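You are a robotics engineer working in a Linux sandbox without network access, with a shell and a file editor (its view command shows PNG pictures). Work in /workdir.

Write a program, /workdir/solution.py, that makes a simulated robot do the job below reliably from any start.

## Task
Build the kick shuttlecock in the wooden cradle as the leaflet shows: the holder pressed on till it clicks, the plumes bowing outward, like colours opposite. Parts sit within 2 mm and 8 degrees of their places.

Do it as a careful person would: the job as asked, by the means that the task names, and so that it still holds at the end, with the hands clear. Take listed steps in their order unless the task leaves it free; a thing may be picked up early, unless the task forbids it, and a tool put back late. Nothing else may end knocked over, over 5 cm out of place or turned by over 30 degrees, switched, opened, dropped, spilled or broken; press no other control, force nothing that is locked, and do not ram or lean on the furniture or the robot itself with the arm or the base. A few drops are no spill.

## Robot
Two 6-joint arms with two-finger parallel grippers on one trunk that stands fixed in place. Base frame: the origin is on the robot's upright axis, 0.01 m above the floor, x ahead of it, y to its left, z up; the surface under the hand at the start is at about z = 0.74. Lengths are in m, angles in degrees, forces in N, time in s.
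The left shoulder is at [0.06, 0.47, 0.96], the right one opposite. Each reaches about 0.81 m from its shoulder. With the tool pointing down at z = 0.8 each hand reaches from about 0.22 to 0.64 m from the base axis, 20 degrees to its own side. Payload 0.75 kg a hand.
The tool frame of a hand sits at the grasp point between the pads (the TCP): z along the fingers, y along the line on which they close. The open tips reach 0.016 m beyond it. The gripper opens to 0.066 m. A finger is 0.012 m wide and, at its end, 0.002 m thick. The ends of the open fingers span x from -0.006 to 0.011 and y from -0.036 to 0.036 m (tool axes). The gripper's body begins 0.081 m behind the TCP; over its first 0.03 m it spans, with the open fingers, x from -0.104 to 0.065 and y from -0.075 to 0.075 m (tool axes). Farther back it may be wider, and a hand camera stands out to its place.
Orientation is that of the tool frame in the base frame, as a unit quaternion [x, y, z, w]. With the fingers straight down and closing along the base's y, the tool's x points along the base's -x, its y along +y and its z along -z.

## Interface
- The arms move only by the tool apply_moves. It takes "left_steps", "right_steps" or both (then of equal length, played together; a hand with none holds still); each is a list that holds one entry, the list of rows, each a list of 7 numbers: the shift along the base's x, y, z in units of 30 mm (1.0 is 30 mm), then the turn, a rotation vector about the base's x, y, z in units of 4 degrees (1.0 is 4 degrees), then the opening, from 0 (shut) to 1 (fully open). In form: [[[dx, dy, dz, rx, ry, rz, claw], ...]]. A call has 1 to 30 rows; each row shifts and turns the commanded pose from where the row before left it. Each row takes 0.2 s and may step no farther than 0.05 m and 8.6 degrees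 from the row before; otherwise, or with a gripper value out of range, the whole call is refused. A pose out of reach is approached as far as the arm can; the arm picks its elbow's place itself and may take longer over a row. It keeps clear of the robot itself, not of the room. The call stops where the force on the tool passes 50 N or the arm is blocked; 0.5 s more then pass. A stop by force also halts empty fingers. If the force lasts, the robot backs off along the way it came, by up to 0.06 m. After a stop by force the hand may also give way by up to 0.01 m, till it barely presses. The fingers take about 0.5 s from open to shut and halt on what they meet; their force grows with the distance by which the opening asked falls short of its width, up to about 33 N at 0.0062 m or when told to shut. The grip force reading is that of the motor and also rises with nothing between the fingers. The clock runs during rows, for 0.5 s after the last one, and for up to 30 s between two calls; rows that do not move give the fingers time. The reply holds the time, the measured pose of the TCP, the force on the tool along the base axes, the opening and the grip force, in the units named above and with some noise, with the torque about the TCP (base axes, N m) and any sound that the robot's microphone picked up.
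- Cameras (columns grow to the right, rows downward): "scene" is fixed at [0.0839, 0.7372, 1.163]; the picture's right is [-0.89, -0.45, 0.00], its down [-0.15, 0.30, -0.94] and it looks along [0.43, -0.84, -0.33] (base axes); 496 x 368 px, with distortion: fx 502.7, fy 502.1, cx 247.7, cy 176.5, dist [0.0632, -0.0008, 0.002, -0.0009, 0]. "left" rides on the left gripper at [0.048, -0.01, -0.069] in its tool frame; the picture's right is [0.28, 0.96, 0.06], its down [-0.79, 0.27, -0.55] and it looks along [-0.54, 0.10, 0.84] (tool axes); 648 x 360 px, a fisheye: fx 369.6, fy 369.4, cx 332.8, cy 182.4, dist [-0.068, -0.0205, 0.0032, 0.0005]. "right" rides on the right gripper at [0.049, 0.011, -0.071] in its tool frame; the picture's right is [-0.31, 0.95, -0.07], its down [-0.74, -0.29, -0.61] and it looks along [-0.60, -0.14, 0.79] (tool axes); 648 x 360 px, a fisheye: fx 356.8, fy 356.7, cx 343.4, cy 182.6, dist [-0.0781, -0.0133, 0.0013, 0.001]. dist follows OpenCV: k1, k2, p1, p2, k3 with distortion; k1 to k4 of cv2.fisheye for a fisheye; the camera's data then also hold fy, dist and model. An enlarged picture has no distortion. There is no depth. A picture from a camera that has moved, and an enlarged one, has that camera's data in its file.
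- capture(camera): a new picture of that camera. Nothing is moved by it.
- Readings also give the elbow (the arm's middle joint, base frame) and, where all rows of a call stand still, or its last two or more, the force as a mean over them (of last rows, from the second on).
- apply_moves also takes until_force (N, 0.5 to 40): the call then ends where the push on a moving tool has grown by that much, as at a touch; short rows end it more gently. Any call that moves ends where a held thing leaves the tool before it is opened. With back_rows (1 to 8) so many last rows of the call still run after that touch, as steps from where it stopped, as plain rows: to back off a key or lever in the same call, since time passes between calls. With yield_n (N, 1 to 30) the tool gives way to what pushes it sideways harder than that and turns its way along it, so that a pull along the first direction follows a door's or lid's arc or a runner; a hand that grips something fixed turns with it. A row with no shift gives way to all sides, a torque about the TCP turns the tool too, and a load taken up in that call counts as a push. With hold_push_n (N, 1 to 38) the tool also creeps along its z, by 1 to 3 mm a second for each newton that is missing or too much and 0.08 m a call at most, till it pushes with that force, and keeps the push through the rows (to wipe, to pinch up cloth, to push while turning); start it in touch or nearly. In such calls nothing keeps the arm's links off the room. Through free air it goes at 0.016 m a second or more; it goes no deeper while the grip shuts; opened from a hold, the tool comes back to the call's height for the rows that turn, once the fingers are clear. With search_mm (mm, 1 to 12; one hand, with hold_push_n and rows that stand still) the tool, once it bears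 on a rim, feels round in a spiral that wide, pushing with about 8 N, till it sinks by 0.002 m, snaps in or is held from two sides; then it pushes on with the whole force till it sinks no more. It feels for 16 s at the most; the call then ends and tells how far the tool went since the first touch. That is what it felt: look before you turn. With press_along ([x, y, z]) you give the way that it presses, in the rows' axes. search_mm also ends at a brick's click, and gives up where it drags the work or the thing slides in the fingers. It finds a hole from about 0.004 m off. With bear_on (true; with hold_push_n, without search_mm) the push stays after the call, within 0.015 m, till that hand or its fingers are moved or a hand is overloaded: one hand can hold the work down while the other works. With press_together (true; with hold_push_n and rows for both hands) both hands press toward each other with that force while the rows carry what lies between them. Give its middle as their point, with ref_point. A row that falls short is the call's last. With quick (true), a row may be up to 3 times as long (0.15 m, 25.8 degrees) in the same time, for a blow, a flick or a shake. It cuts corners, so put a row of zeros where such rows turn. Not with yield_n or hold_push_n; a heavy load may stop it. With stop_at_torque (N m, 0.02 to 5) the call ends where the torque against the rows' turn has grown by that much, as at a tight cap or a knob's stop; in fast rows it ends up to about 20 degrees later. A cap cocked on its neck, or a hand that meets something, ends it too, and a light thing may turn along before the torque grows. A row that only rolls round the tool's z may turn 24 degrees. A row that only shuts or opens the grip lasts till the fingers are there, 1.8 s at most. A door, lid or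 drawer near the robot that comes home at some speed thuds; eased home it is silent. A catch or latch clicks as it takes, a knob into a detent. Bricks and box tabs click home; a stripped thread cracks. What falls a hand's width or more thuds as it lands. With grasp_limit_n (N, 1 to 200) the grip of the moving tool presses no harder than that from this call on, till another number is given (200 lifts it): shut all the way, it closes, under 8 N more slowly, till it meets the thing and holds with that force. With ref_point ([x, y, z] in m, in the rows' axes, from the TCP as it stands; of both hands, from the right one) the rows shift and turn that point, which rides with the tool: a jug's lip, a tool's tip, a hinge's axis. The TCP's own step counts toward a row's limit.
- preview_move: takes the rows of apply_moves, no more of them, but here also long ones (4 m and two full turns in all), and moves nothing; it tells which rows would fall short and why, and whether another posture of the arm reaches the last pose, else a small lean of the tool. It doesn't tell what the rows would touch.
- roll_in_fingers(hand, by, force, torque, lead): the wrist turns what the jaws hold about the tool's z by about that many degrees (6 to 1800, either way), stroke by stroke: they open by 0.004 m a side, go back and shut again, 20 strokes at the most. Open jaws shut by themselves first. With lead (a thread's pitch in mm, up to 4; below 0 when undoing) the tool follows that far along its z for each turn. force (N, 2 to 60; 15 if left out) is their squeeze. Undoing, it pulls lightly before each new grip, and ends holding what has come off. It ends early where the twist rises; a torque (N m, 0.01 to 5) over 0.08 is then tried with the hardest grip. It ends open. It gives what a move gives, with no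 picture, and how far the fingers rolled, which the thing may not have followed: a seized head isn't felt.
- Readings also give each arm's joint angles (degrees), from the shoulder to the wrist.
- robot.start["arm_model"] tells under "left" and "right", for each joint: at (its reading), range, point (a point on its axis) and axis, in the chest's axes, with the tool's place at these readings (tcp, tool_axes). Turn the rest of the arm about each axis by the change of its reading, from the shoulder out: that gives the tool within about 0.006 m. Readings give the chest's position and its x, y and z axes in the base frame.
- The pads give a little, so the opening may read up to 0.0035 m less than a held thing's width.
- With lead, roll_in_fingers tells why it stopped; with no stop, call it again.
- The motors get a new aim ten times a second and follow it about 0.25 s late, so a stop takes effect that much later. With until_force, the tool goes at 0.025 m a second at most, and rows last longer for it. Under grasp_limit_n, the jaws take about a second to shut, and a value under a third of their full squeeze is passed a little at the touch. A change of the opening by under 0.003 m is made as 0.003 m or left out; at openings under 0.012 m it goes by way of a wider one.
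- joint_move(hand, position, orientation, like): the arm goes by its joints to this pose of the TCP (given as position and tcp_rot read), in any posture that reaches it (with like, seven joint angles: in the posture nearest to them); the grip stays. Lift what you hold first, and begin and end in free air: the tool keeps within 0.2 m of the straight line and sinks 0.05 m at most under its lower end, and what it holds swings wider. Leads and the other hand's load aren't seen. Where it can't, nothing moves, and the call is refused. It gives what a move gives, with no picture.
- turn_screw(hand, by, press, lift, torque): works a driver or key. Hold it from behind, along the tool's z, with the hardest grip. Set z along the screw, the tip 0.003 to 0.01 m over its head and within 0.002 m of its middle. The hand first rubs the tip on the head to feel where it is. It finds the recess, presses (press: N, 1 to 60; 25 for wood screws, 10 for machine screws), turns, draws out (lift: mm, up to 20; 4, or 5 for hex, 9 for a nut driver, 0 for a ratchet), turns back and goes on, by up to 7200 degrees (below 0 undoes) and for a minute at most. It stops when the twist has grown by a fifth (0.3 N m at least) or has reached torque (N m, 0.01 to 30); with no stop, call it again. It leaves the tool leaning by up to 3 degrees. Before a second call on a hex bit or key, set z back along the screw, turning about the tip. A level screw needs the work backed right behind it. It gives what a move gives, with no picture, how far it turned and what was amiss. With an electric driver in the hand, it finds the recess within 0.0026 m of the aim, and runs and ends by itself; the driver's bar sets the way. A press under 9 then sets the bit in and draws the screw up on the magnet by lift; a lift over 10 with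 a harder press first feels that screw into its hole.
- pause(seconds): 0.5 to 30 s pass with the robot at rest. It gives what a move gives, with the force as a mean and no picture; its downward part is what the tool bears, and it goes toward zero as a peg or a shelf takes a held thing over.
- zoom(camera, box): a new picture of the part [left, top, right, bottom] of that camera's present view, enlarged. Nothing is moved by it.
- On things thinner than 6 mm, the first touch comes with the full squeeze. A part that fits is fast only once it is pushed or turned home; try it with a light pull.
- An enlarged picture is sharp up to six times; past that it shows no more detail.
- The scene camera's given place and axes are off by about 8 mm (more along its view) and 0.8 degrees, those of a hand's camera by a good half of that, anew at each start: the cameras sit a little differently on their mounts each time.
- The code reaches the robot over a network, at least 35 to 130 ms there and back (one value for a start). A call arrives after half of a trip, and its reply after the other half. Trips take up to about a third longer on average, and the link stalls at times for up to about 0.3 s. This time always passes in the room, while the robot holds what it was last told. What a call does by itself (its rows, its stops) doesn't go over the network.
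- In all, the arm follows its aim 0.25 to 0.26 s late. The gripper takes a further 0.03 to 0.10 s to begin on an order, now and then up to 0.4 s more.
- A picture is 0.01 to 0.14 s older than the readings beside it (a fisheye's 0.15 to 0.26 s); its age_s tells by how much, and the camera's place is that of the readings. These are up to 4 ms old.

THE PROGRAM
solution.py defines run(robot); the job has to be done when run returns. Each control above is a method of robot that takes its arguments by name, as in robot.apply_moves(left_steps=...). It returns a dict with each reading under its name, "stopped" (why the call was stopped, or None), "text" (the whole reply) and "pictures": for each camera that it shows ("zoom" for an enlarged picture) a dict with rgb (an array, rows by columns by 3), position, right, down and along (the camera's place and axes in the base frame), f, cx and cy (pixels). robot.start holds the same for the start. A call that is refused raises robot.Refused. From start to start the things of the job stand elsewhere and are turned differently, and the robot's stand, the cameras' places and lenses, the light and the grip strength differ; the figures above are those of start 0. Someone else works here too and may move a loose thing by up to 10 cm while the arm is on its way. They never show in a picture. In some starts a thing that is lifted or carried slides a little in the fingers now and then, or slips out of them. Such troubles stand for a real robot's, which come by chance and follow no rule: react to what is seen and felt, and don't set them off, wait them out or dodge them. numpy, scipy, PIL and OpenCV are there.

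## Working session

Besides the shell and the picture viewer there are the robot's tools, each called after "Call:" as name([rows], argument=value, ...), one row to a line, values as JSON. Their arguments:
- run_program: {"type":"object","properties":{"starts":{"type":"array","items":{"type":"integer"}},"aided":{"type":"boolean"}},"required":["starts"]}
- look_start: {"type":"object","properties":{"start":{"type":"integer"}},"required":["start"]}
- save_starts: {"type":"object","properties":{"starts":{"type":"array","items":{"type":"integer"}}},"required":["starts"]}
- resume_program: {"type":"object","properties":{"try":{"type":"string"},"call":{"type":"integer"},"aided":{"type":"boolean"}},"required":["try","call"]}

Start 0 reads:
time: 0.0
left_position: [0.3365, 0.1068, 1.007]
left_tcp_rot: [0.002, 1.0, 0.01, -0.007]
left_contact_force: [-0.1, 0.7, 0.8]
left_torque: [-0.01, 0.0, -0.03]
left_finger_gap: 0.066
left_gripper_force: 0.1
left_joint angles: [52.7, 20.6, 0.0, 71.9, 0.0, 88.8, 52.5]
left_elbow: [0.1579, 0.3419, 1.2201]
right_position: [0.3917, -0.2447, 1.0348]
right_tcp_rot: [-0.003, 1.0, -0.007, -0.01]
right_contact_force: [0.2, 0.2, -0.6]
right_torque: [0.0, 0.01, 0.0]
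right_finger_gap: 0.066
right_gripper_force: 0.0
right_joint angles: [34.2, 9.0, 0.0, 83.4, 0.0, 88.9, 33.9]
right_elbow: [0.148, -0.4111, 1.247]
chest position: [0.0, -0.0, 0.96]
chest axes: [[1.0, 0.0, 0.0], [0.0, 1.0, 0.0], [0.0, 0.0, 1.0]]
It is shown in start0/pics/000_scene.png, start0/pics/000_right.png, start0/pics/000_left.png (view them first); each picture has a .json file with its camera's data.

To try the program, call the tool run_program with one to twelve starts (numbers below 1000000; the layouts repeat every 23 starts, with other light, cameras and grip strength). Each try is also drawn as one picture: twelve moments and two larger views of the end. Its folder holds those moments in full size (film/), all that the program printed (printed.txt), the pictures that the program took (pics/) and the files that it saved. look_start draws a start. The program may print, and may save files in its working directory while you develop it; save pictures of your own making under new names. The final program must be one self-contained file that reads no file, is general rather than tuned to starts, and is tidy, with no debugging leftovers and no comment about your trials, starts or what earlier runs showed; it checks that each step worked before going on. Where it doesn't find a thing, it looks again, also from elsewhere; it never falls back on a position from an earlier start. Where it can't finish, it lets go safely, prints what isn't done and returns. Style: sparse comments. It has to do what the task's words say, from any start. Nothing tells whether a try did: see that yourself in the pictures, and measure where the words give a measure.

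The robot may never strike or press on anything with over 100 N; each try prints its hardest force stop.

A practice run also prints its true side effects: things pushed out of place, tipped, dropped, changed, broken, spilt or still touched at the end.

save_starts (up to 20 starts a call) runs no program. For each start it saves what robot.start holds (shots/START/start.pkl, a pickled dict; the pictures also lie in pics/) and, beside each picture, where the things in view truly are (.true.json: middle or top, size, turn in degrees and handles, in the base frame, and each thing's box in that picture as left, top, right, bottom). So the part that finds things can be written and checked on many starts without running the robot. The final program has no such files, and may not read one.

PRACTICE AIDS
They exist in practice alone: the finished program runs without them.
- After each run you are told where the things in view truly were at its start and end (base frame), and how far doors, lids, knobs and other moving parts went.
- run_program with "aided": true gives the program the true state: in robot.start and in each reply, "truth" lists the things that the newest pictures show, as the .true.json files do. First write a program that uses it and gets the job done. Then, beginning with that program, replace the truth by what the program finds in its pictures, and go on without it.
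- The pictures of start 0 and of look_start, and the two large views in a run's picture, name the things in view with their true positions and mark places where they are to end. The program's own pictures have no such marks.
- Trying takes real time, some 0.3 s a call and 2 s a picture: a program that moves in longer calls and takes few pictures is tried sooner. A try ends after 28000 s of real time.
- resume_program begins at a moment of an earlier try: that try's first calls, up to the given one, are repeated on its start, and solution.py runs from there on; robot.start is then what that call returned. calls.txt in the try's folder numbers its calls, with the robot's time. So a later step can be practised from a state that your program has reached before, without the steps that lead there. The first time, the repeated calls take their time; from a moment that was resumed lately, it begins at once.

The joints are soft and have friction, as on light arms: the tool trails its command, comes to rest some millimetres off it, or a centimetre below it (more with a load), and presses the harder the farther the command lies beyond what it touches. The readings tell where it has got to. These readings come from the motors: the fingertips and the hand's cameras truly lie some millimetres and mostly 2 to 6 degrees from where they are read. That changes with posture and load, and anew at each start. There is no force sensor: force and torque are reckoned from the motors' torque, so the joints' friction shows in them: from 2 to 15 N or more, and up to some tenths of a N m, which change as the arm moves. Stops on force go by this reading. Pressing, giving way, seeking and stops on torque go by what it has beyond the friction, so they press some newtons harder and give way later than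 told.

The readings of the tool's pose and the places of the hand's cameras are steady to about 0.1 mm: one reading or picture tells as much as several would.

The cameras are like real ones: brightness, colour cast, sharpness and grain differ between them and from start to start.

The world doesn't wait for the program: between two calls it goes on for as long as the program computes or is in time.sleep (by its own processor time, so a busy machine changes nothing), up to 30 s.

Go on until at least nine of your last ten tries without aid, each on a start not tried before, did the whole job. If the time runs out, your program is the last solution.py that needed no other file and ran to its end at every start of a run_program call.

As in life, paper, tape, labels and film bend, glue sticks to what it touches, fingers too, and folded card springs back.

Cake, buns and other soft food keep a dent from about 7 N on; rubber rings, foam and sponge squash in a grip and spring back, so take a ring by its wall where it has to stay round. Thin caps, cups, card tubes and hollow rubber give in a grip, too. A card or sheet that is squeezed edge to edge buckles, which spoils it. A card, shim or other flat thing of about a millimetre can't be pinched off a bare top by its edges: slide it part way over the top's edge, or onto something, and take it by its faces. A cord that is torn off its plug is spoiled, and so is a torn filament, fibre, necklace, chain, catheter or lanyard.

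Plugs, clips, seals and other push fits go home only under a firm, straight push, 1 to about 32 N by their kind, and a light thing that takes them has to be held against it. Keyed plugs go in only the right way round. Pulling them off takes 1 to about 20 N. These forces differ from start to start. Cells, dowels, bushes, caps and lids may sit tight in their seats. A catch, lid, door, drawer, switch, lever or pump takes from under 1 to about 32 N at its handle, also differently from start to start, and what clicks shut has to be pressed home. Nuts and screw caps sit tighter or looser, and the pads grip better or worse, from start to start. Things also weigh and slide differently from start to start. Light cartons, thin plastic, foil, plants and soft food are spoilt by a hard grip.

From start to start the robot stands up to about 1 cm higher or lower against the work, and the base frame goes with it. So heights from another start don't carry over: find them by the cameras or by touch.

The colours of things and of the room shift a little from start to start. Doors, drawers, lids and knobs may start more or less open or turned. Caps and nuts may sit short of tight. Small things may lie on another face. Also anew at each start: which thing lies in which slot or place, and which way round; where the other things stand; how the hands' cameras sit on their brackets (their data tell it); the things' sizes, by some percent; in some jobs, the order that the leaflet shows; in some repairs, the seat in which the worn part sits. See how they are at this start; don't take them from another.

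```bash
cd /workdir && ls -laR . | head -50 && cat start0/pics/*.json
```

```text
.:
total 16
drwxr-xr-x  4 agent agent 4096 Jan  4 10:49 .
drwxr-xr-x 22 root  root  4096 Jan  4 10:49 ..
drwxr-xr-x  2 agent agent 4096 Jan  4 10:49 pics
drwxr-xr-x  3 agent agent 4096 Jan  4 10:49 start0

./pics:
total 8
drwxr-xr-x 2 agent agent 4096 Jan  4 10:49 .
drwxr-xr-x 4 agent agent 4096 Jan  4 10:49 ..

./start0:
total 12
drwxr-xr-x 3 agent agent 4096 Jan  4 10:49 .
drwxr-xr-x 4 agent agent 4096 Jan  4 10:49 ..
drwxr-xr-x 2 agent agent 4096 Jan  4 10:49 pics

./start0/pics:
total 948
drwxr-xr-x 2 agent agent   4096 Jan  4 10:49 .
drwxr-xr-x 3 agent agent   4096 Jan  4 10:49 ..
-rw-r--r-- 1 agent agent    271 Jan  1  1970 000_left.json
-rw-r--r-- 1 agent agent 323854 Jan  1  1970 000_left.png
-rw-r--r-- 1 agent agent    275 Jan  1  1970 000_right.json
-rw-r--r-- 1 agent agent 308293 Jan  1  1970 000_right.png
-rw-r--r-- 1 agent agent    273 Jan  1  1970 000_scene.json
-rw-r--r-- 1 agent agent 310563 Jan  1  1970 000_scene.png
{"position": [0.2906, 0.0954, 1.0766], "right": [-0.2786, 0.9596, -0.04], "down": [0.803, 0.2556, 0.5384], "along": [0.5268, 0.1179, -0.8417], "f": 369.6, "cx": 332.8, "cy": 182.4, "fy": 369.4, "dist": [-0.068, -0.0205, 0.0032, 0.0005], "model": "fisheye", "age_s": 0.21}{"position": [0.3432, -0.2332, 1.1061], "right": [0.3087, 0.9499, 0.0487], "down": [0.7538, -0.2755, 0.5967], "along": [0.5801, -0.1474, -0.801], "f": 356.8, "cx": 343.4, "cy": 182.6, "fy": 356.7, "dist": [-0.0781, -0.0133, 0.0013, 0.001], "model": "fisheye", "age_s": 0.225}{"position": [0.0839, 0.7372, 1.163], "right": [-0.8906, -0.4548, 0.0], "down": [-0.1511, 0.2959, -0.9432], "along": [0.429, -0.84, -0.3323], "f": 502.7, "cx": 247.7, "cy": 176.5, "fy": 502.1, "dist": [0.0632, -0.0008, 0.002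, -0.0009, 0], "model": "radial", "age_s": 0.078}
```

View /workdir/start0/pics/000_scene.png

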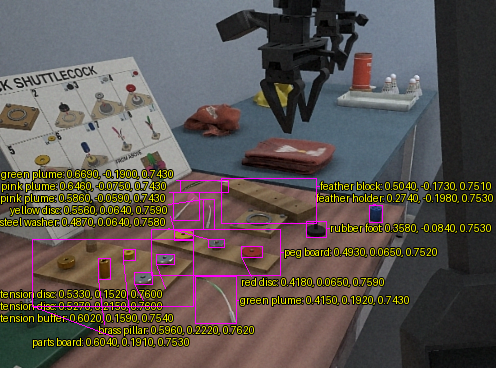

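View /workdir/start0/pics/000_right.png

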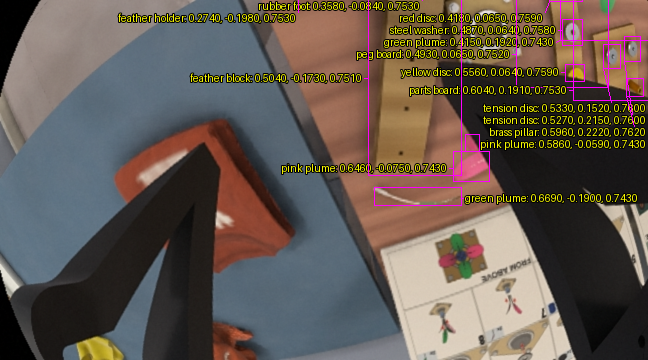

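View /workdir/start0/pics/000_left.png

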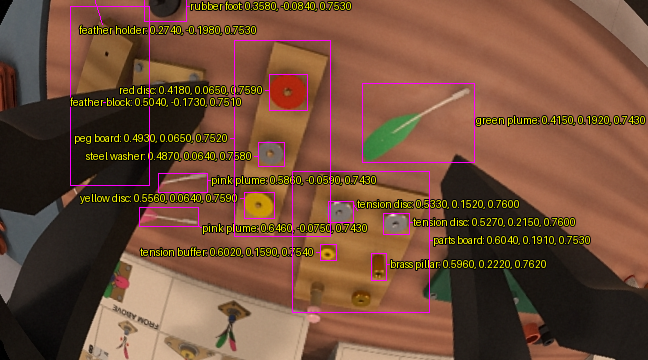

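Call:
save_starts(starts=[0,1,2,3,4,5,6,7,8,9,10,11,12,13,14,15,16,17,18,19])

```text
shots/0: start.pkl, pics/000_scene.true.json, pics/000_right.true.json, pics/000_left.true.json
shots/1: start.pkl, pics/000_scene.true.json, pics/000_right.true.json, pics/000_left.true.json
shots/2: start.pkl, pics/000_scene.true.json, pics/000_right.true.json, pics/000_left.true.json
shots/3: start.pkl, pics/000_scene.true.json, pics/000_right.true.json, pics/000_left.true.json
shots/4: start.pkl, pics/000_scene.true.json, pics/000_right.true.json, pics/000_left.true.json
shots/5: start.pkl, pics/000_scene.true.json, pics/000_right.true.json, pics/000_left.true.json
shots/6: start.pkl, pics/000_scene.true.json, pics/000_right.true.json, pics/000_left.true.json
shots/7: start.pkl, pics/000_scene.true.json, pics/000_right.true.json, pics/000_left.true.json
shots/8: start.pkl, pics/000_scene.true.json, pics/000_right.true.json, pics/000_left.true.json
shots/9: start.pkl, 
shots/10: start.pkl, pics/000_scene.true.json, pics/000_right.true.json, pics/000_left.true.json
start 11: the simulator could not run this start; take another
shots/12: start.pkl, pics/000_scene.true.json, pics/000_right.true.json, pics/000_left.true.json
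shots/13: start.pkl, pics/000_scene.true.json, pics/000_right.true.json, pics/000_left.true.json
shots/14: start.pkl, pics/000_scene.true.json, pics/000_right.true.json, pics/000_left.true.json
shots/15: start.pkl, pics/000_scene.true.json, pics/000_right.true.json, pics/000_left.true.json
shots/16: start.pkl, pics/000_scene.true.json, pics/000_right.true.json, pics/000_left.true.json
shots/17: start.pkl, pics/000_scene.true.json, pics/000_right.true.json, pics/000_left.true.json
shots/18: start.pkl, pics/000_scene.true.json, pics/000_right.true.json, pics/000_left.true.json
shots/19: start.pkl, pics/000_scene.true.json, pics/000_right.true.json, pics/000_left.true.json
```

Call:
look_start(start=1)

```text
time: 0.0
left_position: [0.3456, 0.0698, 1.0185]
left_tcp_rot: [0.003, 1.0, 0.01, -0.008]
left_contact_force: [0.6, -0.1, 0.2]
left_torque: [0.0, -0.03, 0.05]
left_finger_gap: 0.0661
left_gripper_force: 0.1
left_joint angles: [54.4, 29.0, 0.0, 56.2, 0.1, 96.2, 54.1]
left_elbow: [0.175, 0.3092, 1.1929]
right_position: [0.3574, -0.2162, 1.0186]
right_tcp_rot: [-0.002, 1.0, -0.007, -0.008]
right_contact_force: [-0.6, 0.9, -0.2]
right_torque: [0.0, 0.04, -0.01]
right_finger_gap: 0.0661
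right_gripper_force: 0.0
right_joint angles: [40.5, 7.3, 0.0, 88.8, 0.0, 85.2, 40.2]
right_elbow: [0.134, -0.4069, 1.25]
chest position: [0.0001, 0.0, 0.9601]
chest axes: [[1.0, -0.0004, 0.0], [0.0004, 1.0, 0.0], [0.0, 0.0, 1.0]]
pictures: runs/002_start1/pics/000_scene.png, runs/002_start1/pics/000_right.png, runs/002_start1/pics/000_left.png
```

```bash
cd /workdir && ls -R shots/0 shots/9 runs; for f in shots/0/pics/*.true.json; do echo $f; cat $f; echo; done; python -c "
import pickle
d=pickle.load(open('shots/0/start.pkl','rb'))
for k,v in d.items():
    if k=='pictures':
        for c,p in v.items():
            print(c,{a:(b if a!='rgb' else b.shape) for a,b in p.items()})
    else: print(k,v)
"; nproc; free -g; python -V; pip list 2>/dev/null
```

```text
runs:
002_start1

runs/002_start1:
pics

runs/002_start1/pics:
000_left.json
000_left.png
000_right.json
000_right.png
000_scene.json
000_scene.png

shots/0:
pics
start.pkl

shots/0/pics:
000_left.json
000_left.png
000_left.true.json
000_right.json
000_right.png
000_right.true.json
000_scene.json
000_scene.png
000_scene.true.json

shots/9:
pics
start.pkl

shots/9/pics:
000_left.json
000_left.png
000_right.json
000_right.png
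000_scene.json
000_scene.png
shots/0/pics/000_left.true.json
{"time_s": 0.0, "things": [{"name": "rubber foot", "centre": [0.358, -0.084, 0.753], "size": [0.036, 0.036, 0.025], "yaw": -109.0, "tilt": 0, "foot_top_z": [0.74, 0.765], "box": [144, -21, 186, 21]}, {"name": "steel washer", "centre": [0.487, 0.064, 0.758], "size": [0.027, 0.027, 0.002], "yaw": -73.0, "tilt": 0, "foot_top_z": [0.757, 0.759], "box": [258, 142, 284, 166]}, {"name": "red disc", "centre": [0.418, 0.065, 0.759], "size": [0.035, 0.035, 0.003], "yaw": 81.0, "tilt": 0, "foot_top_z": [0.757, 0.76], "box": [269, 74, 307, 110]}, {"name": "yellow disc", "centre": [0.556, 0.064, 0.759], "size": [0.035, 0.035, 0.003], "yaw": -72.0, "tilt": 0, "foot_top_z": [0.757, 0.76], "box": [244, 192, 274, 218]}, {"name": "pink plume", "centre": [0.586, -0.059, 0.743], "size": [0.045, 0.024, 0.121], "yaw": 7.0, "tilt": 76, "foot_top_z": [0.704, 0.782], "box": [158, 173, 207, 192]}, {"name": "green plume", "centre": [0.415, 0.192, 0.743], "size": [0.045, 0.024, 0.121], "yaw": 28.0, "tilt": 76, "foot_top_z": [0.704, 0.782], "box": [362, 83, 474, 162]}, {"name": "pink plume", "centre": [0.646, -0.075, 0.743], "size": [0.045, 0.024, 0.121], "yaw": -14.0, "tilt": 76, "foot_top_z": [0.704, 0.782], "box": [139, 207, 198, 226]}, {"name": "green plume", "centre": [0.669, -0.19, 0.743], "size": [0.045, 0.024, 0.121], "yaw": 123.0, "tilt": 76, "foot_top_z": [0.704, 0.782]}, {"name": "feather holder", "centre": [0.274, -0.198, 0.753], "size": [0.023, 0.023, 0.025], "yaw": 111.0, "tilt": 0, "foot_top_z": [0.74, 0.765], "box": [79, -92, 125, -50]}, {"name": "peg board", "centre": [0.493, 0.065, 0.752], "size": [0.052, 0.231, 0.023], "yaw": -90.0, "tilt": 0, "foot_top_z": [0.74, 0.763], "box": [234, 40, 330, 236]}, {"name": "feather block",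 "centre": [0.504, -0.173, 0.751], "size": [0.058, 0.231, 0.021], "yaw": -110.0, "tilt": 0, "foot_top_z": [0.74, 0.761], "box": [70, 6, 149, 185]}, {"name": "tension disc", "centre": [0.533, 0.152, 0.76], "size": [0.028, 0.028, 0.004], "yaw": 95.0, "tilt": 0, "foot_top_z": [0.758, 0.762], "box": [328, 201, 353, 222]}, {"name": "tension disc", "centre": [0.527, 0.215, 0.76], "size": [0.028, 0.028, 0.004], "yaw": 95.0, "tilt": 0, "foot_top_z": [0.758, 0.762], "box": [383, 213, 409, 234]}, {"name": "tension buffer", "centre": [0.602, 0.159, 0.754], "size": [0.018, 0.018, 0.012], "yaw": 95.0, "tilt": 0, "foot_top_z": [0.748, 0.76], "box": [320, 244, 336, 260]}, {"name": "brass pillar", "centre": [0.596, 0.222, 0.762], "size": [0.016, 0.016, 0.028], "yaw": 95.0, "tilt": 0, "foot_top_z": [0.748, 0.777], "box": [371, 253, 386, 280]}, {"name": "parts board", "centre": [0.604, 0.191, 0.753], "size": [0.124, 0.219, 0.025], "yaw": -85.0, "tilt": 0, "foot_top_z": [0.74, 0.765], "box": [292, 171, 429, 312]}]}
shots/0/pics/000_right.true.json
{"time_s": 0.0, "things": [{"name": "rubber foot", "centre": [0.358, -0.084, 0.753], "size": [0.036, 0.036, 0.025], "yaw": -109.0, "tilt": 0, "foot_top_z": [0.74, 0.765], "box": [426, -76, 469, -39]}, {"name": "steel washer", "centre": [0.487, 0.064, 0.758], "size": [0.027, 0.027, 0.002], "yaw": -73.0, "tilt": 0, "foot_top_z": [0.757, 0.759], "box": [562, 19, 582, 45]}, {"name": "red disc", "centre": [0.418, 0.065, 0.759], "size": [0.035, 0.035, 0.003], "yaw": 81.0, "tilt": 0, "foot_top_z": [0.757, 0.76], "box": [549, -37, 582, 1]}, {"name": "yellow disc", "centre": [0.556, 0.064, 0.759], "size": [0.035, 0.035, 0.003], "yaw": -72.0, "tilt": 0, "foot_top_z": [0.757, 0.76], "box": [565, 64, 584, 81]}, {"name": "pink plume", "centre": [0.586, -0.059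, 0.743], "size": [0.045, 0.024, 0.121], "yaw": 7.0, "tilt": 76, "foot_top_z": [0.704, 0.782], "box": [465, 134, 479, 151]}, {"name": "green plume", "centre": [0.415, 0.192, 0.743], "size": [0.045, 0.024, 0.121], "yaw": 28.0, "tilt": 76, "foot_top_z": [0.704, 0.782], "box": [560, -81, 654, 40]}, {"name": "pink plume", "centre": [0.646, -0.075, 0.743], "size": [0.045, 0.024, 0.121], "yaw": -14.0, "tilt": 76, "foot_top_z": [0.704, 0.782], "box": [453, 151, 489, 181]}, {"name": "green plume", "centre": [0.669, -0.19, 0.743], "size": [0.045, 0.024, 0.121], "yaw": 123.0, "tilt": 76, "foot_top_z": [0.704, 0.782], "box": [374, 187, 461, 205]}, {"name": "feather holder", "centre": [0.274, -0.198, 0.753], "size": [0.023, 0.023, 0.025], "yaw": 111.0, "tilt": 0, "foot_top_z": [0.74, 0.765], "box": [302, -116, 331, -93]}, {"name": "peg board", "centre": [0.493, 0.065, 0.752], "size": [0.052, 0.231, 0.023], "yaw": -90.0, "tilt": 0, "foot_top_z": [0.74, 0.763], "box": [516, -66, 608, 87]}, {"name": "feather block", "centre": [0.504, -0.173, 0.751], "size": [0.058, 0.231, 0.021], "yaw": -110.0, "tilt": 0, "foot_top_z": [0.74, 0.761], "box": [368, -24, 461, 175]}, {"name": "tension disc", "centre": [0.533, 0.152, 0.76], "size": [0.028, 0.028, 0.004], "yaw": 95.0, "tilt": 0, "foot_top_z": [0.758, 0.762], "box": [603, 44, 620, 68]}, {"name": "tension disc", "centre": [0.527, 0.215, 0.76], "size": [0.028, 0.028, 0.004], "yaw": 95.0, "tilt": 0, "foot_top_z": [0.758, 0.762], "box": [624, 36, 640, 61]}, {"name": "tension buffer", "centre": [0.602, 0.159, 0.754], "size": [0.018, 0.018, 0.012], "yaw": 95.0, "tilt": 0, "foot_top_z": [0.748, 0.76]}, {"name": "brass pillar", "centre": [0.596, 0.222, 0.762], "size": [0.016, 0.016, 0.028], "yaw": 95.0, "tilt": 0, "foot_top_z": [0.748, 0.777], "box":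 [626, 78, 643, 96]}, {"name": "parts board", "centre": [0.604, 0.191, 0.753], "size": [0.124, 0.219, 0.025], "yaw": -85.0, "tilt": 0, "foot_top_z": [0.74, 0.765], "box": [573, -5, 652, 100]}]}
shots/0/pics/000_scene.true.json
{"time_s": 0.0, "things": [{"name": "rubber foot", "centre": [0.358, -0.084, 0.753], "size": [0.036, 0.036, 0.025], "yaw": -109.0, "tilt": 0, "foot_top_z": [0.74, 0.765], "box": [306, 221, 326, 237]}, {"name": "steel washer", "centre": [0.487, 0.064, 0.758], "size": [0.027, 0.027, 0.002], "yaw": -73.0, "tilt": 0, "foot_top_z": [0.757, 0.759], "box": [208, 239, 224, 247]}, {"name": "red disc", "centre": [0.418, 0.065, 0.759], "size": [0.035, 0.035, 0.003], "yaw": 81.0, "tilt": 0, "foot_top_z": [0.757, 0.76], "box": [241, 246, 262, 257]}, {"name": "yellow disc", "centre": [0.556, 0.064, 0.759], "size": [0.035, 0.035, 0.003], "yaw": -72.0, "tilt": 0, "foot_top_z": [0.757, 0.76], "box": [174, 230, 193, 240]}, {"name": "pink plume", "centre": [0.586, -0.059, 0.743], "size": [0.045, 0.024, 0.121], "yaw": 7.0, "tilt": 76, "foot_top_z": [0.704, 0.782], "box": [203, 199, 214, 229]}, {"name": "green plume", "centre": [0.415, 0.192, 0.743], "size": [0.045, 0.024, 0.121], "yaw": 28.0, "tilt": 76, "foot_top_z": [0.704, 0.782], "box": [195, 276, 236, 323]}, {"name": "pink plume", "centre": [0.646, -0.075, 0.743], "size": [0.045, 0.024, 0.121], "yaw": -14.0, "tilt": 76, "foot_top_z": [0.704, 0.782], "box": [173, 192, 199, 220]}, {"name": "green plume", "centre": [0.669, -0.19, 0.743], "size": [0.045, 0.024, 0.121], "yaw": 123.0, "tilt": 76, "foot_top_z": [0.704, 0.782], "box": [180, 180, 228, 192]}, {"name": "feather holder", "centre": [0.274, -0.198, 0.753], "size": [0.023, 0.023, 0.025], "yaw": 111.0, "tilt": 0, "foot_top_z": [0.74, 0.765], "box": [369, 205, 382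, 222]}, {"name": "peg board", "centre": [0.493, 0.065, 0.752], "size": [0.052, 0.231, 0.023], "yaw": -90.0, "tilt": 0, "foot_top_z": [0.74, 0.763], "box": [151, 229, 280, 275]}, {"name": "feather block", "centre": [0.504, -0.173, 0.751], "size": [0.058, 0.231, 0.021], "yaw": -110.0, "tilt": 0, "foot_top_z": [0.74, 0.761], "box": [221, 178, 316, 223]}, {"name": "tension disc", "centre": [0.533, 0.152, 0.76], "size": [0.028, 0.028, 0.004], "yaw": 95.0, "tilt": 0, "foot_top_z": [0.758, 0.762], "box": [156, 254, 174, 264]}, {"name": "tension disc", "centre": [0.527, 0.215, 0.76], "size": [0.028, 0.028, 0.004], "yaw": 95.0, "tilt": 0, "foot_top_z": [0.758, 0.762], "box": [134, 272, 152, 284]}, {"name": "tension buffer", "centre": [0.602, 0.159, 0.754], "size": [0.018, 0.018, 0.012], "yaw": 95.0, "tilt": 0, "foot_top_z": [0.748, 0.76], "box": [123, 249, 135, 260]}, {"name": "brass pillar", "centre": [0.596, 0.222, 0.762], "size": [0.016, 0.016, 0.028], "yaw": 95.0, "tilt": 0, "foot_top_z": [0.748, 0.777], "box": [98, 258, 110, 279]}, {"name": "parts board", "centre": [0.604, 0.191, 0.753], "size": [0.124, 0.219, 0.025], "yaw": -85.0, "tilt": 0, "foot_top_z": [0.74, 0.765], "box": [32, 239, 193, 306]}]}
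stopped None
text time: 0.0
left_position: [0.3365, 0.1068, 1.007]
left_tcp_rot: [0.002, 1.0, 0.01, -0.007]
left_contact_force: [-0.1, 0.7, 0.8]
left_torque: [-0.01, 0.0, -0.03]
left_finger_gap: 0.066
left_gripper_force: 0.1
left_joint angles: [52.7, 20.6, 0.0, 71.9, 0.0, 88.8, 52.5]
left_elbow: [0.1579, 0.3419, 1.2201]
right_position: [0.3917, -0.2447, 1.0348]
right_tcp_rot: [-0.003, 1.0, -0.007, -0.01]
right_contact_force: [0.2, 0.2, -0.6]
right_torque: [0.0, 0.01, 0.0]
right_finger_gap: 0.066
right_gripper_force: 0.0
right_joint angles: [34.2, 9.0, 0.0, 83.4, 0.0, 88.9, 33.9]
right_elbow: [0.148, -0.4111, 1.247]
chest position: [0.0, -0.0, 0.96]
chest axes: [[1.0, 0.0, 0.0], [0.0, 1.0, 0.0], [0.0, 0.0, 1.0]]
time 0.0
left_position [0.3365, 0.1068, 1.007]
left_tcp_rot [0.002, 1.0, 0.01, -0.007]
left_contact_force [-0.1, 0.7, 0.8]
left_torque [-0.01, 0.0, -0.03]
left_finger_gap 0.066
left_gripper_force 0.1
left_joint angles [52.7, 20.6, 0.0, 71.9, 0.0, 88.8, 52.5]
left_elbow [0.1579, 0.3419, 1.2201]
right_position [0.3917, -0.2447, 1.0348]
right_tcp_rot [-0.003, 1.0, -0.007, -0.01]
right_contact_force [0.2, 0.2, -0.6]
right_torque [0.0, 0.01, 0.0]
right_finger_gap 0.066
right_gripper_force 0.0
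right_joint angles [34.2, 9.0, 0.0, 83.4, 0.0, 88.9, 33.9]
right_elbow [0.148, -0.4111, 1.247]
chest position [0.0, -0.0, 0.96]
chest axes [[1.0, 0.0, 0.0], [0.0, 1.0, 0.0], [0.0, 0.0, 1.0]]
scene {'position': array([0.0839, 0.7372, 1.163 ]), 'right': array([-0.8906, -0.4548,  0.    ]), 'down': array([-0.1511,  0.2959, -0.9432]), 'along': array([ 0.429 , -0.84  , -0.3323]), 'f': 502.7, 'cx': 247.7, 'cy': 176.5, 'fy': 502.1, 'dist': array([ 0.0632, -0.0008,  0.002 , -0.0009,  0.    ]), 'model': 'radial', 'age_s': 0.078, 'rgb': (368, 496, 3)}
right {'position': array([ 0.3432, -0.2332,  1.1061]), 'right': array([0.3087, 0.9499, 0.0487]), 'down': array([ 0.7538, -0.2755,  0.5967]), 'along': array([ 0.5801, -0.1474, -0.801 ]), 'f': 356.8, 'cx': 343.4, 'cy': 182.6, 'fy': 356.7, 'dist': array([-0.0781, -0.0133,  0.0013,  0.001 ]), 'model': 'fisheye', 'age_s': 0.225, 'rgb': (360, 648, 3)}
left {'position': array([0.2906, 0.0954, 1.0766]), 'right': array([-0.2786,  0.9596, -0.04  ]), 'down': array([0.803 , 0.2556, 0.5384]), 'along': array([ 0.5268,  0.1179, -0.8417]), 'f': 369.6, 'cx': 332.8, 'cy': 182.4, 'fy': 369.4, 'dist': array([-0.068 , -0.0205,  0.0032,  0.0005]), 'model': 'fisheye', 'age_s': 0.21, 'rgb': (360, 648, 3)}
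arm_model {'left': {'at': [52.7, 20.63, 0.0, 71.87, 0.02, 88.84, 52.49], 'range': [[-175.0, 175.0], [-104.0, 70.0], [0.0, 0.0], [2.0, 178.0], [-175.0, 175.0], [-105.0, 126.0], [-175.0, 175.0]], 'point': [[0.06, 0.47, -0.048], [0.06, 0.47, 0.0], [0.06, 0.47, 0.0], [0.1578, 0.3416, 0.2598], [0.2789, 0.1826, 0.2511], [0.3394, 0.1032, 0.2467], [0.3379, 0.1051, 0.142]], 'axis': [[0.0, 0.0, -1.0], [0.7955, 0.606, 0.0], [0.0, 0.0, 0.0], [0.7955, 0.606, 0.0], [-0.6054, 0.7947, 0.0435], [0.7955, 0.606, -0.0003], [0.0144, -0.0184, 0.9997]], 'slides': [False, False, False, False, False, False, False], 'tcp': [0.3366, 0.1068, 0.047], 'tool_axes': [[-0.9999, 0.0027, 0.0137], [0.003, 0.9998, 0.0183], [-0.0136, 0.0184, -0.9997]]}, 'right': {'at': [34.19, 9.02, 0.0, 83.38, -0.02, 88.95, 33.87], 'range': [[-175.0, 175.0], [-104.0, 70.0], [0.0, 0.0], [2.0, 178.0], [-175.0, 175.0], [-105.0, 126.0], [-175.0, 175.0]], 'point': [[0.06, -0.47, -0.0481], [0.06, -0.47, 0.0], [0.06, -0.47, 0.0], [0.1475, -0.4105, 0.287], [0.3128, -0.2982, 0.2786], [0.3955, -0.2421, 0.2744], [0.3935, -0.2435, 0.1697]], 'axis': [[0.0, 0.0, 1.0], [-0.5619, 0.8272, 0.0], [0.0, 0.0, 0.0], [-0.5619, 0.8272, 0.0], [0.8265, 0.5615, -0.0419], [-0.562, 0.8272, -0.0003], [-0.0192, -0.0135, -0.9997]], 'slides': [False, False, False, False, False, False, False], 'tcp': [0.3917, -0.2448, 0.0747], 'tool_axes': [[-0.9998, -0.0047, 0.0185], [-0.0049, 0.9999, -0.0134], [-0.0185, -0.0135, -0.9997]]}}
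2
               total        used        free      shared  buff/cache   available
Mem:               3           0           3           0           0           3
Swap:              0           0           0
Python 3.13.15
```

```bash
cd /workdir && cat > solution.py <<'EOF'
import numpy as np, json
def run(robot):
    print(json.dumps(robot.start.get('truth'), default=str))
    print([m for m in dir(robot) if not m.startswith('_')])
    r = robot.zoom(camera='scene', box=[0,50,200,200]); print(r['text']); print({k:(v if k!='rgb' else v.shape) for k,v in r['pictures']['zoom'].items()})
    r = robot.zoom(camera='scene', box=[0,70,100,145])
    r = robot.zoom(camera='scene', box=[80,65,180,140])
    r = robot.zoom(camera='scene', box=[0,125,100,200])
    r = robot.zoom(camera='scene', box=[90,115,190,190])
    r = robot.zoom(camera='scene', box=[230,185,330,260])
    r = robot.zoom(camera='scene', box=[330,185,410,245])
    r = robot.zoom(camera='right', box=[380,210,580,360])
    r = robot.zoom(camera='left', box=[350,70,490,175]); print({k:(v if k!='rgb' else v.shape) for k,v in r['pictures']['zoom'].items()})
    r = robot.zoom(camera='left', box=[220,40,360,240])
    r = robot.zoom(camera='left', box=[60,0,220,120])
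    print(r.keys())
EOF
```

```text
(no output)
```

Call:
run_program(starts=[0], aided=true)

```text
start 0: the program ran to its end; ended at 1 s after 11 calls; force stops 0; side effects: none; picture: runs/003_start0/film.png
truly, at the start (base frame, m): rubber foot middle [0.358, -0.084, 0.753], turned -109.0 degrees; steel washer middle [0.487, 0.064, 0.758], turned -73.0 degrees; red disc middle [0.418, 0.065, 0.759], turned 81.0 degrees; yellow disc middle [0.556, 0.064, 0.759], turned -72.0 degrees; pink plume middle [0.586, -0.059, 0.743], turned 7.0 degrees; green plume middle [0.415, 0.192, 0.743], turned 28.0 degrees; pink plume middle [0.646, -0.075, 0.743], turned -14.0 degrees; green plume middle [0.669, -0.19, 0.743], turned 123.0 degrees; feather holder middle [0.274, -0.198, 0.753], turned 111.0 degrees; peg board middle [0.493, 0.065, 0.752], turned -90.0 degrees; feather block middle [0.504, -0.173, 0.751], turned -110.0 degrees; tension disc middle [0.533, 0.152, 0.76], turned 95.0 degrees; tension disc middle [0.527, 0.215, 0.76], turned 95.0 degrees; tension buffer middle [0.602, 0.159, 0.754], turned 95.0 degrees; brass pillar middle [0.596, 0.222, 0.762], turned 95.0 degrees; parts board middle [0.604, 0.191, 0.753], turned -85.0 degrees
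truly, at the end (base frame, m): rubber foot middle [0.358, -0.084, 0.753], turned -109.0 degrees; steel washer middle [0.487, 0.064, 0.758], turned -73.0 degrees; red disc middle [0.418, 0.065, 0.759], turned 81.0 degrees; yellow disc middle [0.556, 0.064, 0.759], turned -72.0 degrees; pink plume middle [0.586, -0.059, 0.743], turned 7.0 degrees; green plume middle [0.415, 0.192, 0.743], turned 28.0 degrees; pink plume middle [0.646, -0.075, 0.743], turned -14.0 degrees; green plume middle [0.669, -0.19, 0.743], turned 123.0 degrees; feather holder middle [0.274, -0.198, 0.753], turned 111.0 degrees; peg board middle [0.493, 0.065, 0.752], turned -90.0 degrees; feather block middle [0.504, -0.173, 0.751], turned -110.0 degrees; tension disc middle [0.533, 0.152, 0.76], turned 95.0 degrees; tension disc middle [0.527, 0.215, 0.76], turned 95.0 degrees; tension buffer middle [0.602, 0.159, 0.754], turned 95.0 degrees; brass pillar middle [0.596, 0.222, 0.762], turned 95.0 degrees; parts board middle [0.604, 0.191, 0.753], turned -85.0 degrees
59], "size": [0.035, 0.035, 0.003], "yaw": -72.0, "tilt": 0, "foot_top_z": [0.757, 0.76]}, {"name": "pink plume", "centre": [0.586, -0.059, 0.743], "size": [0.045, 0.024, 0.121], "yaw": 7.0, "tilt": 76, "foot_top_z": [0.704, 0.782]}, {"name": "green plume", "centre": [0.415, 0.192, 0.743], "size": [0.045, 0.024, 0.121], "yaw": 28.0, "tilt": 76, "foot_top_z": [0.704, 0.782]}, {"name": "pink plume", "centre": [0.646, -0.075, 0.743], "size": [0.045, 0.024, 0.121], "yaw": -14.0, "tilt": 76, "foot_top_z": [0.704, 0.782]}, {"name": "green plume", "centre": [0.669, -0.19, 0.743], "size": [0.045, 0.024, 0.121], "yaw": 123.0, "tilt": 76, "foot_top_z": [0.704, 0.782]}, {"name": "feather holder", "centre": [0.274, -0.198, 0.753], "size": [0.023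, 0.023, 0.025], "yaw": 111.0, "tilt": 0, "foot_top_z": [0.74, 0.765]}, {"name": "peg board", "centre": [0.493, 0.065, 0.752], "size": [0.052, 0.231, 0.023], "yaw": -90.0, "tilt": 0, "foot_top_z": [0.74, 0.763]}, {"name": "feather block", "centre": [0.504, -0.173, 0.751], "size": [0.058, 0.231, 0.021], "yaw": -110.0, "tilt": 0, "foot_top_z": [0.74, 0.761]}, {"name": "tension disc", "centre": [0.533, 0.152, 0.76], "size": [0.028, 0.028, 0.004], "yaw": 95.0, "tilt": 0, "foot_top_z": [0.758, 0.762]}, {"name": "tension disc", "centre": [0.527, 0.215, 0.76], "size": [0.028, 0.028, 0.004], "yaw": 95.0, "tilt": 0, "foot_top_z": [0.758, 0.762]}, {"name": "tension buffer", "centre": [0.602, 0.159, 0.754], "size": [0.018, 0.018, 0.012], "yaw": 95.0, "tilt": 0, "foot_top_z": [0.748, 0.76]}, {"name": "brass pillar", "centre": [0.596, 0.222, 0.762], "size": [0.016, 0.016, 0.028], "yaw": 95.0, "tilt": 0, "foot_top_z": [0.748, 0.777]}, {"name": "parts board", "centre": [0.604, 0.191, 0.753], "size": [0.124, 0.219, 0.025], "yaw": -85.0, "tilt": 0, "foot_top_z": [0.74, 0.765]}]
['Refused', 'start']
2.46 times; it has an f, cx and cy of its own
{'position': array([0.0839, 0.7372, 1.163 ]), 'right': array([-0.8906, -0.4548,  0.    ]), 'down': array([-0.1511,  0.2959, -0.9432]), 'along': array([ 0.429 , -0.84  , -0.3323]), 'f': 1238.6, 'cx': 606.6, 'cy': 310.9, 'age_s': 0.071, 'rgb': (369, 496, 3)}
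{'position': array([0.2909, 0.0955, 1.0766]), 'right': array([-0.2783,  0.9597, -0.0407]), 'down': array([0.8013, 0.2553, 0.5409]), 'along': array([ 0.5295,  0.1179, -0.8401]), 'f': 1490.7, 'cx': -69.4, 'cy': 595.3, 'age_s': 0.213, 'rgb': (648, 648, 3)}
dict_keys(['stopped', 'text', '2.01 times; it has an f, cx and cy of its own', 'truth', 'pictures'])
```

```bash
cd /workdir && ls -R runs/003_start0; cat runs/003_start0/calls.txt
```

```text
runs/003_start0:
calls.txt
film
film.png
pics
printed.txt
solution.py

runs/003_start0/film:
00_0s.png
01_0s.png
02_0s.png
03_0s.png
04_0s.png
05_0s.png
06_1s.png
07_1s.png
08_1s.png
09_1s.png
10_1s.png
11_1s.png

runs/003_start0/pics:
000_left.json
000_left.png
000_right.json
000_right.png
000_scene.json
000_scene.png
001_zoom.json
001_zoom.png
002_zoom.json
002_zoom.png
003_zoom.json
003_zoom.png
004_zoom.json
004_zoom.png
005_zoom.json
005_zoom.png
006_zoom.json
006_zoom.png
007_zoom.json
007_zoom.png
008_zoom.json
008_zoom.png
009_zoom.json
009_zoom.png
010_zoom.json
010_zoom.png
011_zoom.json
011_zoom.png
1 0.1 s zoom
2 0.2 s zoom
3 0.3 s zoom
4 0.4 s zoom
5 0.5 s zoom
6 0.6 s zoom
7 0.7 s zoom
8 0.8 s zoom
9 0.9 s zoom
10 1.1 s zoom
11 1.2 s zoom
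```

View /workdir/runs/003_start0/film.png

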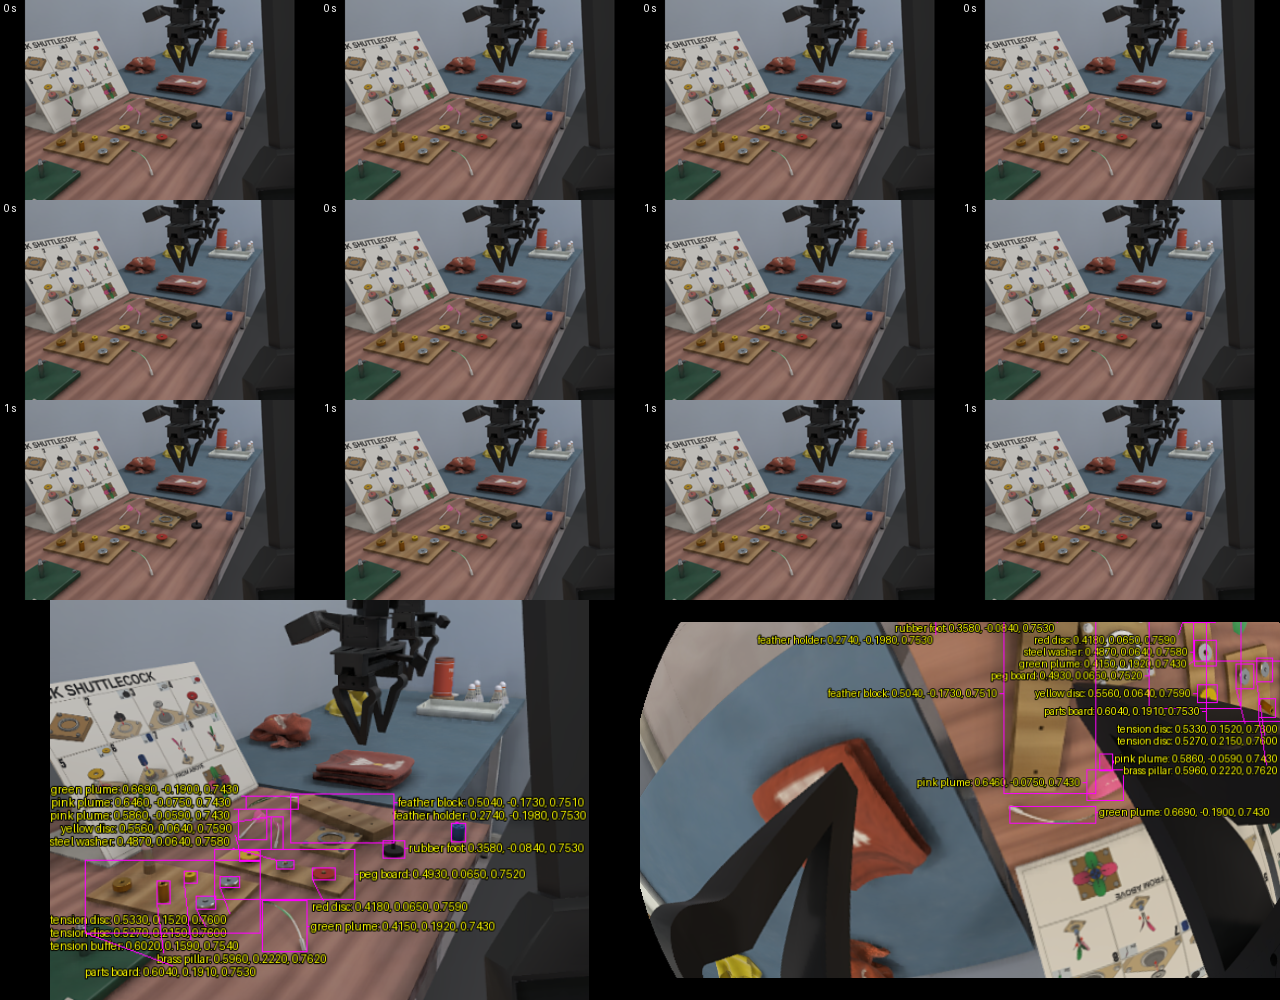

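```bash
cd /workdir && mkdir -p v && cat > mont.py <<'EOF'
import sys
from PIL import Image, ImageDraw
def mont(files, out, cols=3, w=None, label=True):
    ims=[Image.open(f).convert('RGB') if isinstance(f,str) else Image.fromarray(f) for f in files]
    if w: ims=[i.resize((w,int(i.height*w/i.width)),Image.LANCZOS) for i in ims]
    W=max(i.width for i in ims);H=max(i.height for i in ims)
    rows=(len(ims)+cols-1)//cols
    M=Image.new('RGB',(W*cols,H*rows))
    d=ImageDraw.Draw(M)
    for k,i in enumerate(ims):
        M.paste(i,((k%cols)*W,(k//cols)*H))
        if label:
            t = '/'.join(files[k].split('/')[-3:]).replace('/pics','').replace('.png','') if isinstance(files[k],str) else str(k)
            d.text(((k%cols)*W+3,(k//cols)*H+3),t,fill=(255,255,0))
    M.save(out)
if __name__=='__main__':
    out=sys.argv[1];cols=int(sys.argv[2]);w=int(sys.argv[3]) or None
    mont(sys.argv[4:],out,cols,w)
EOF
python mont.py v/a.png 2 700 runs/003_start0/pics/00[2-7]_zoom.png; python mont.py v/b.png 2 0 runs/003_start0/pics/00[89]_zoom.png runs/003_start0/pics/01[01]_zoom.png
```

```text
(no output)
```

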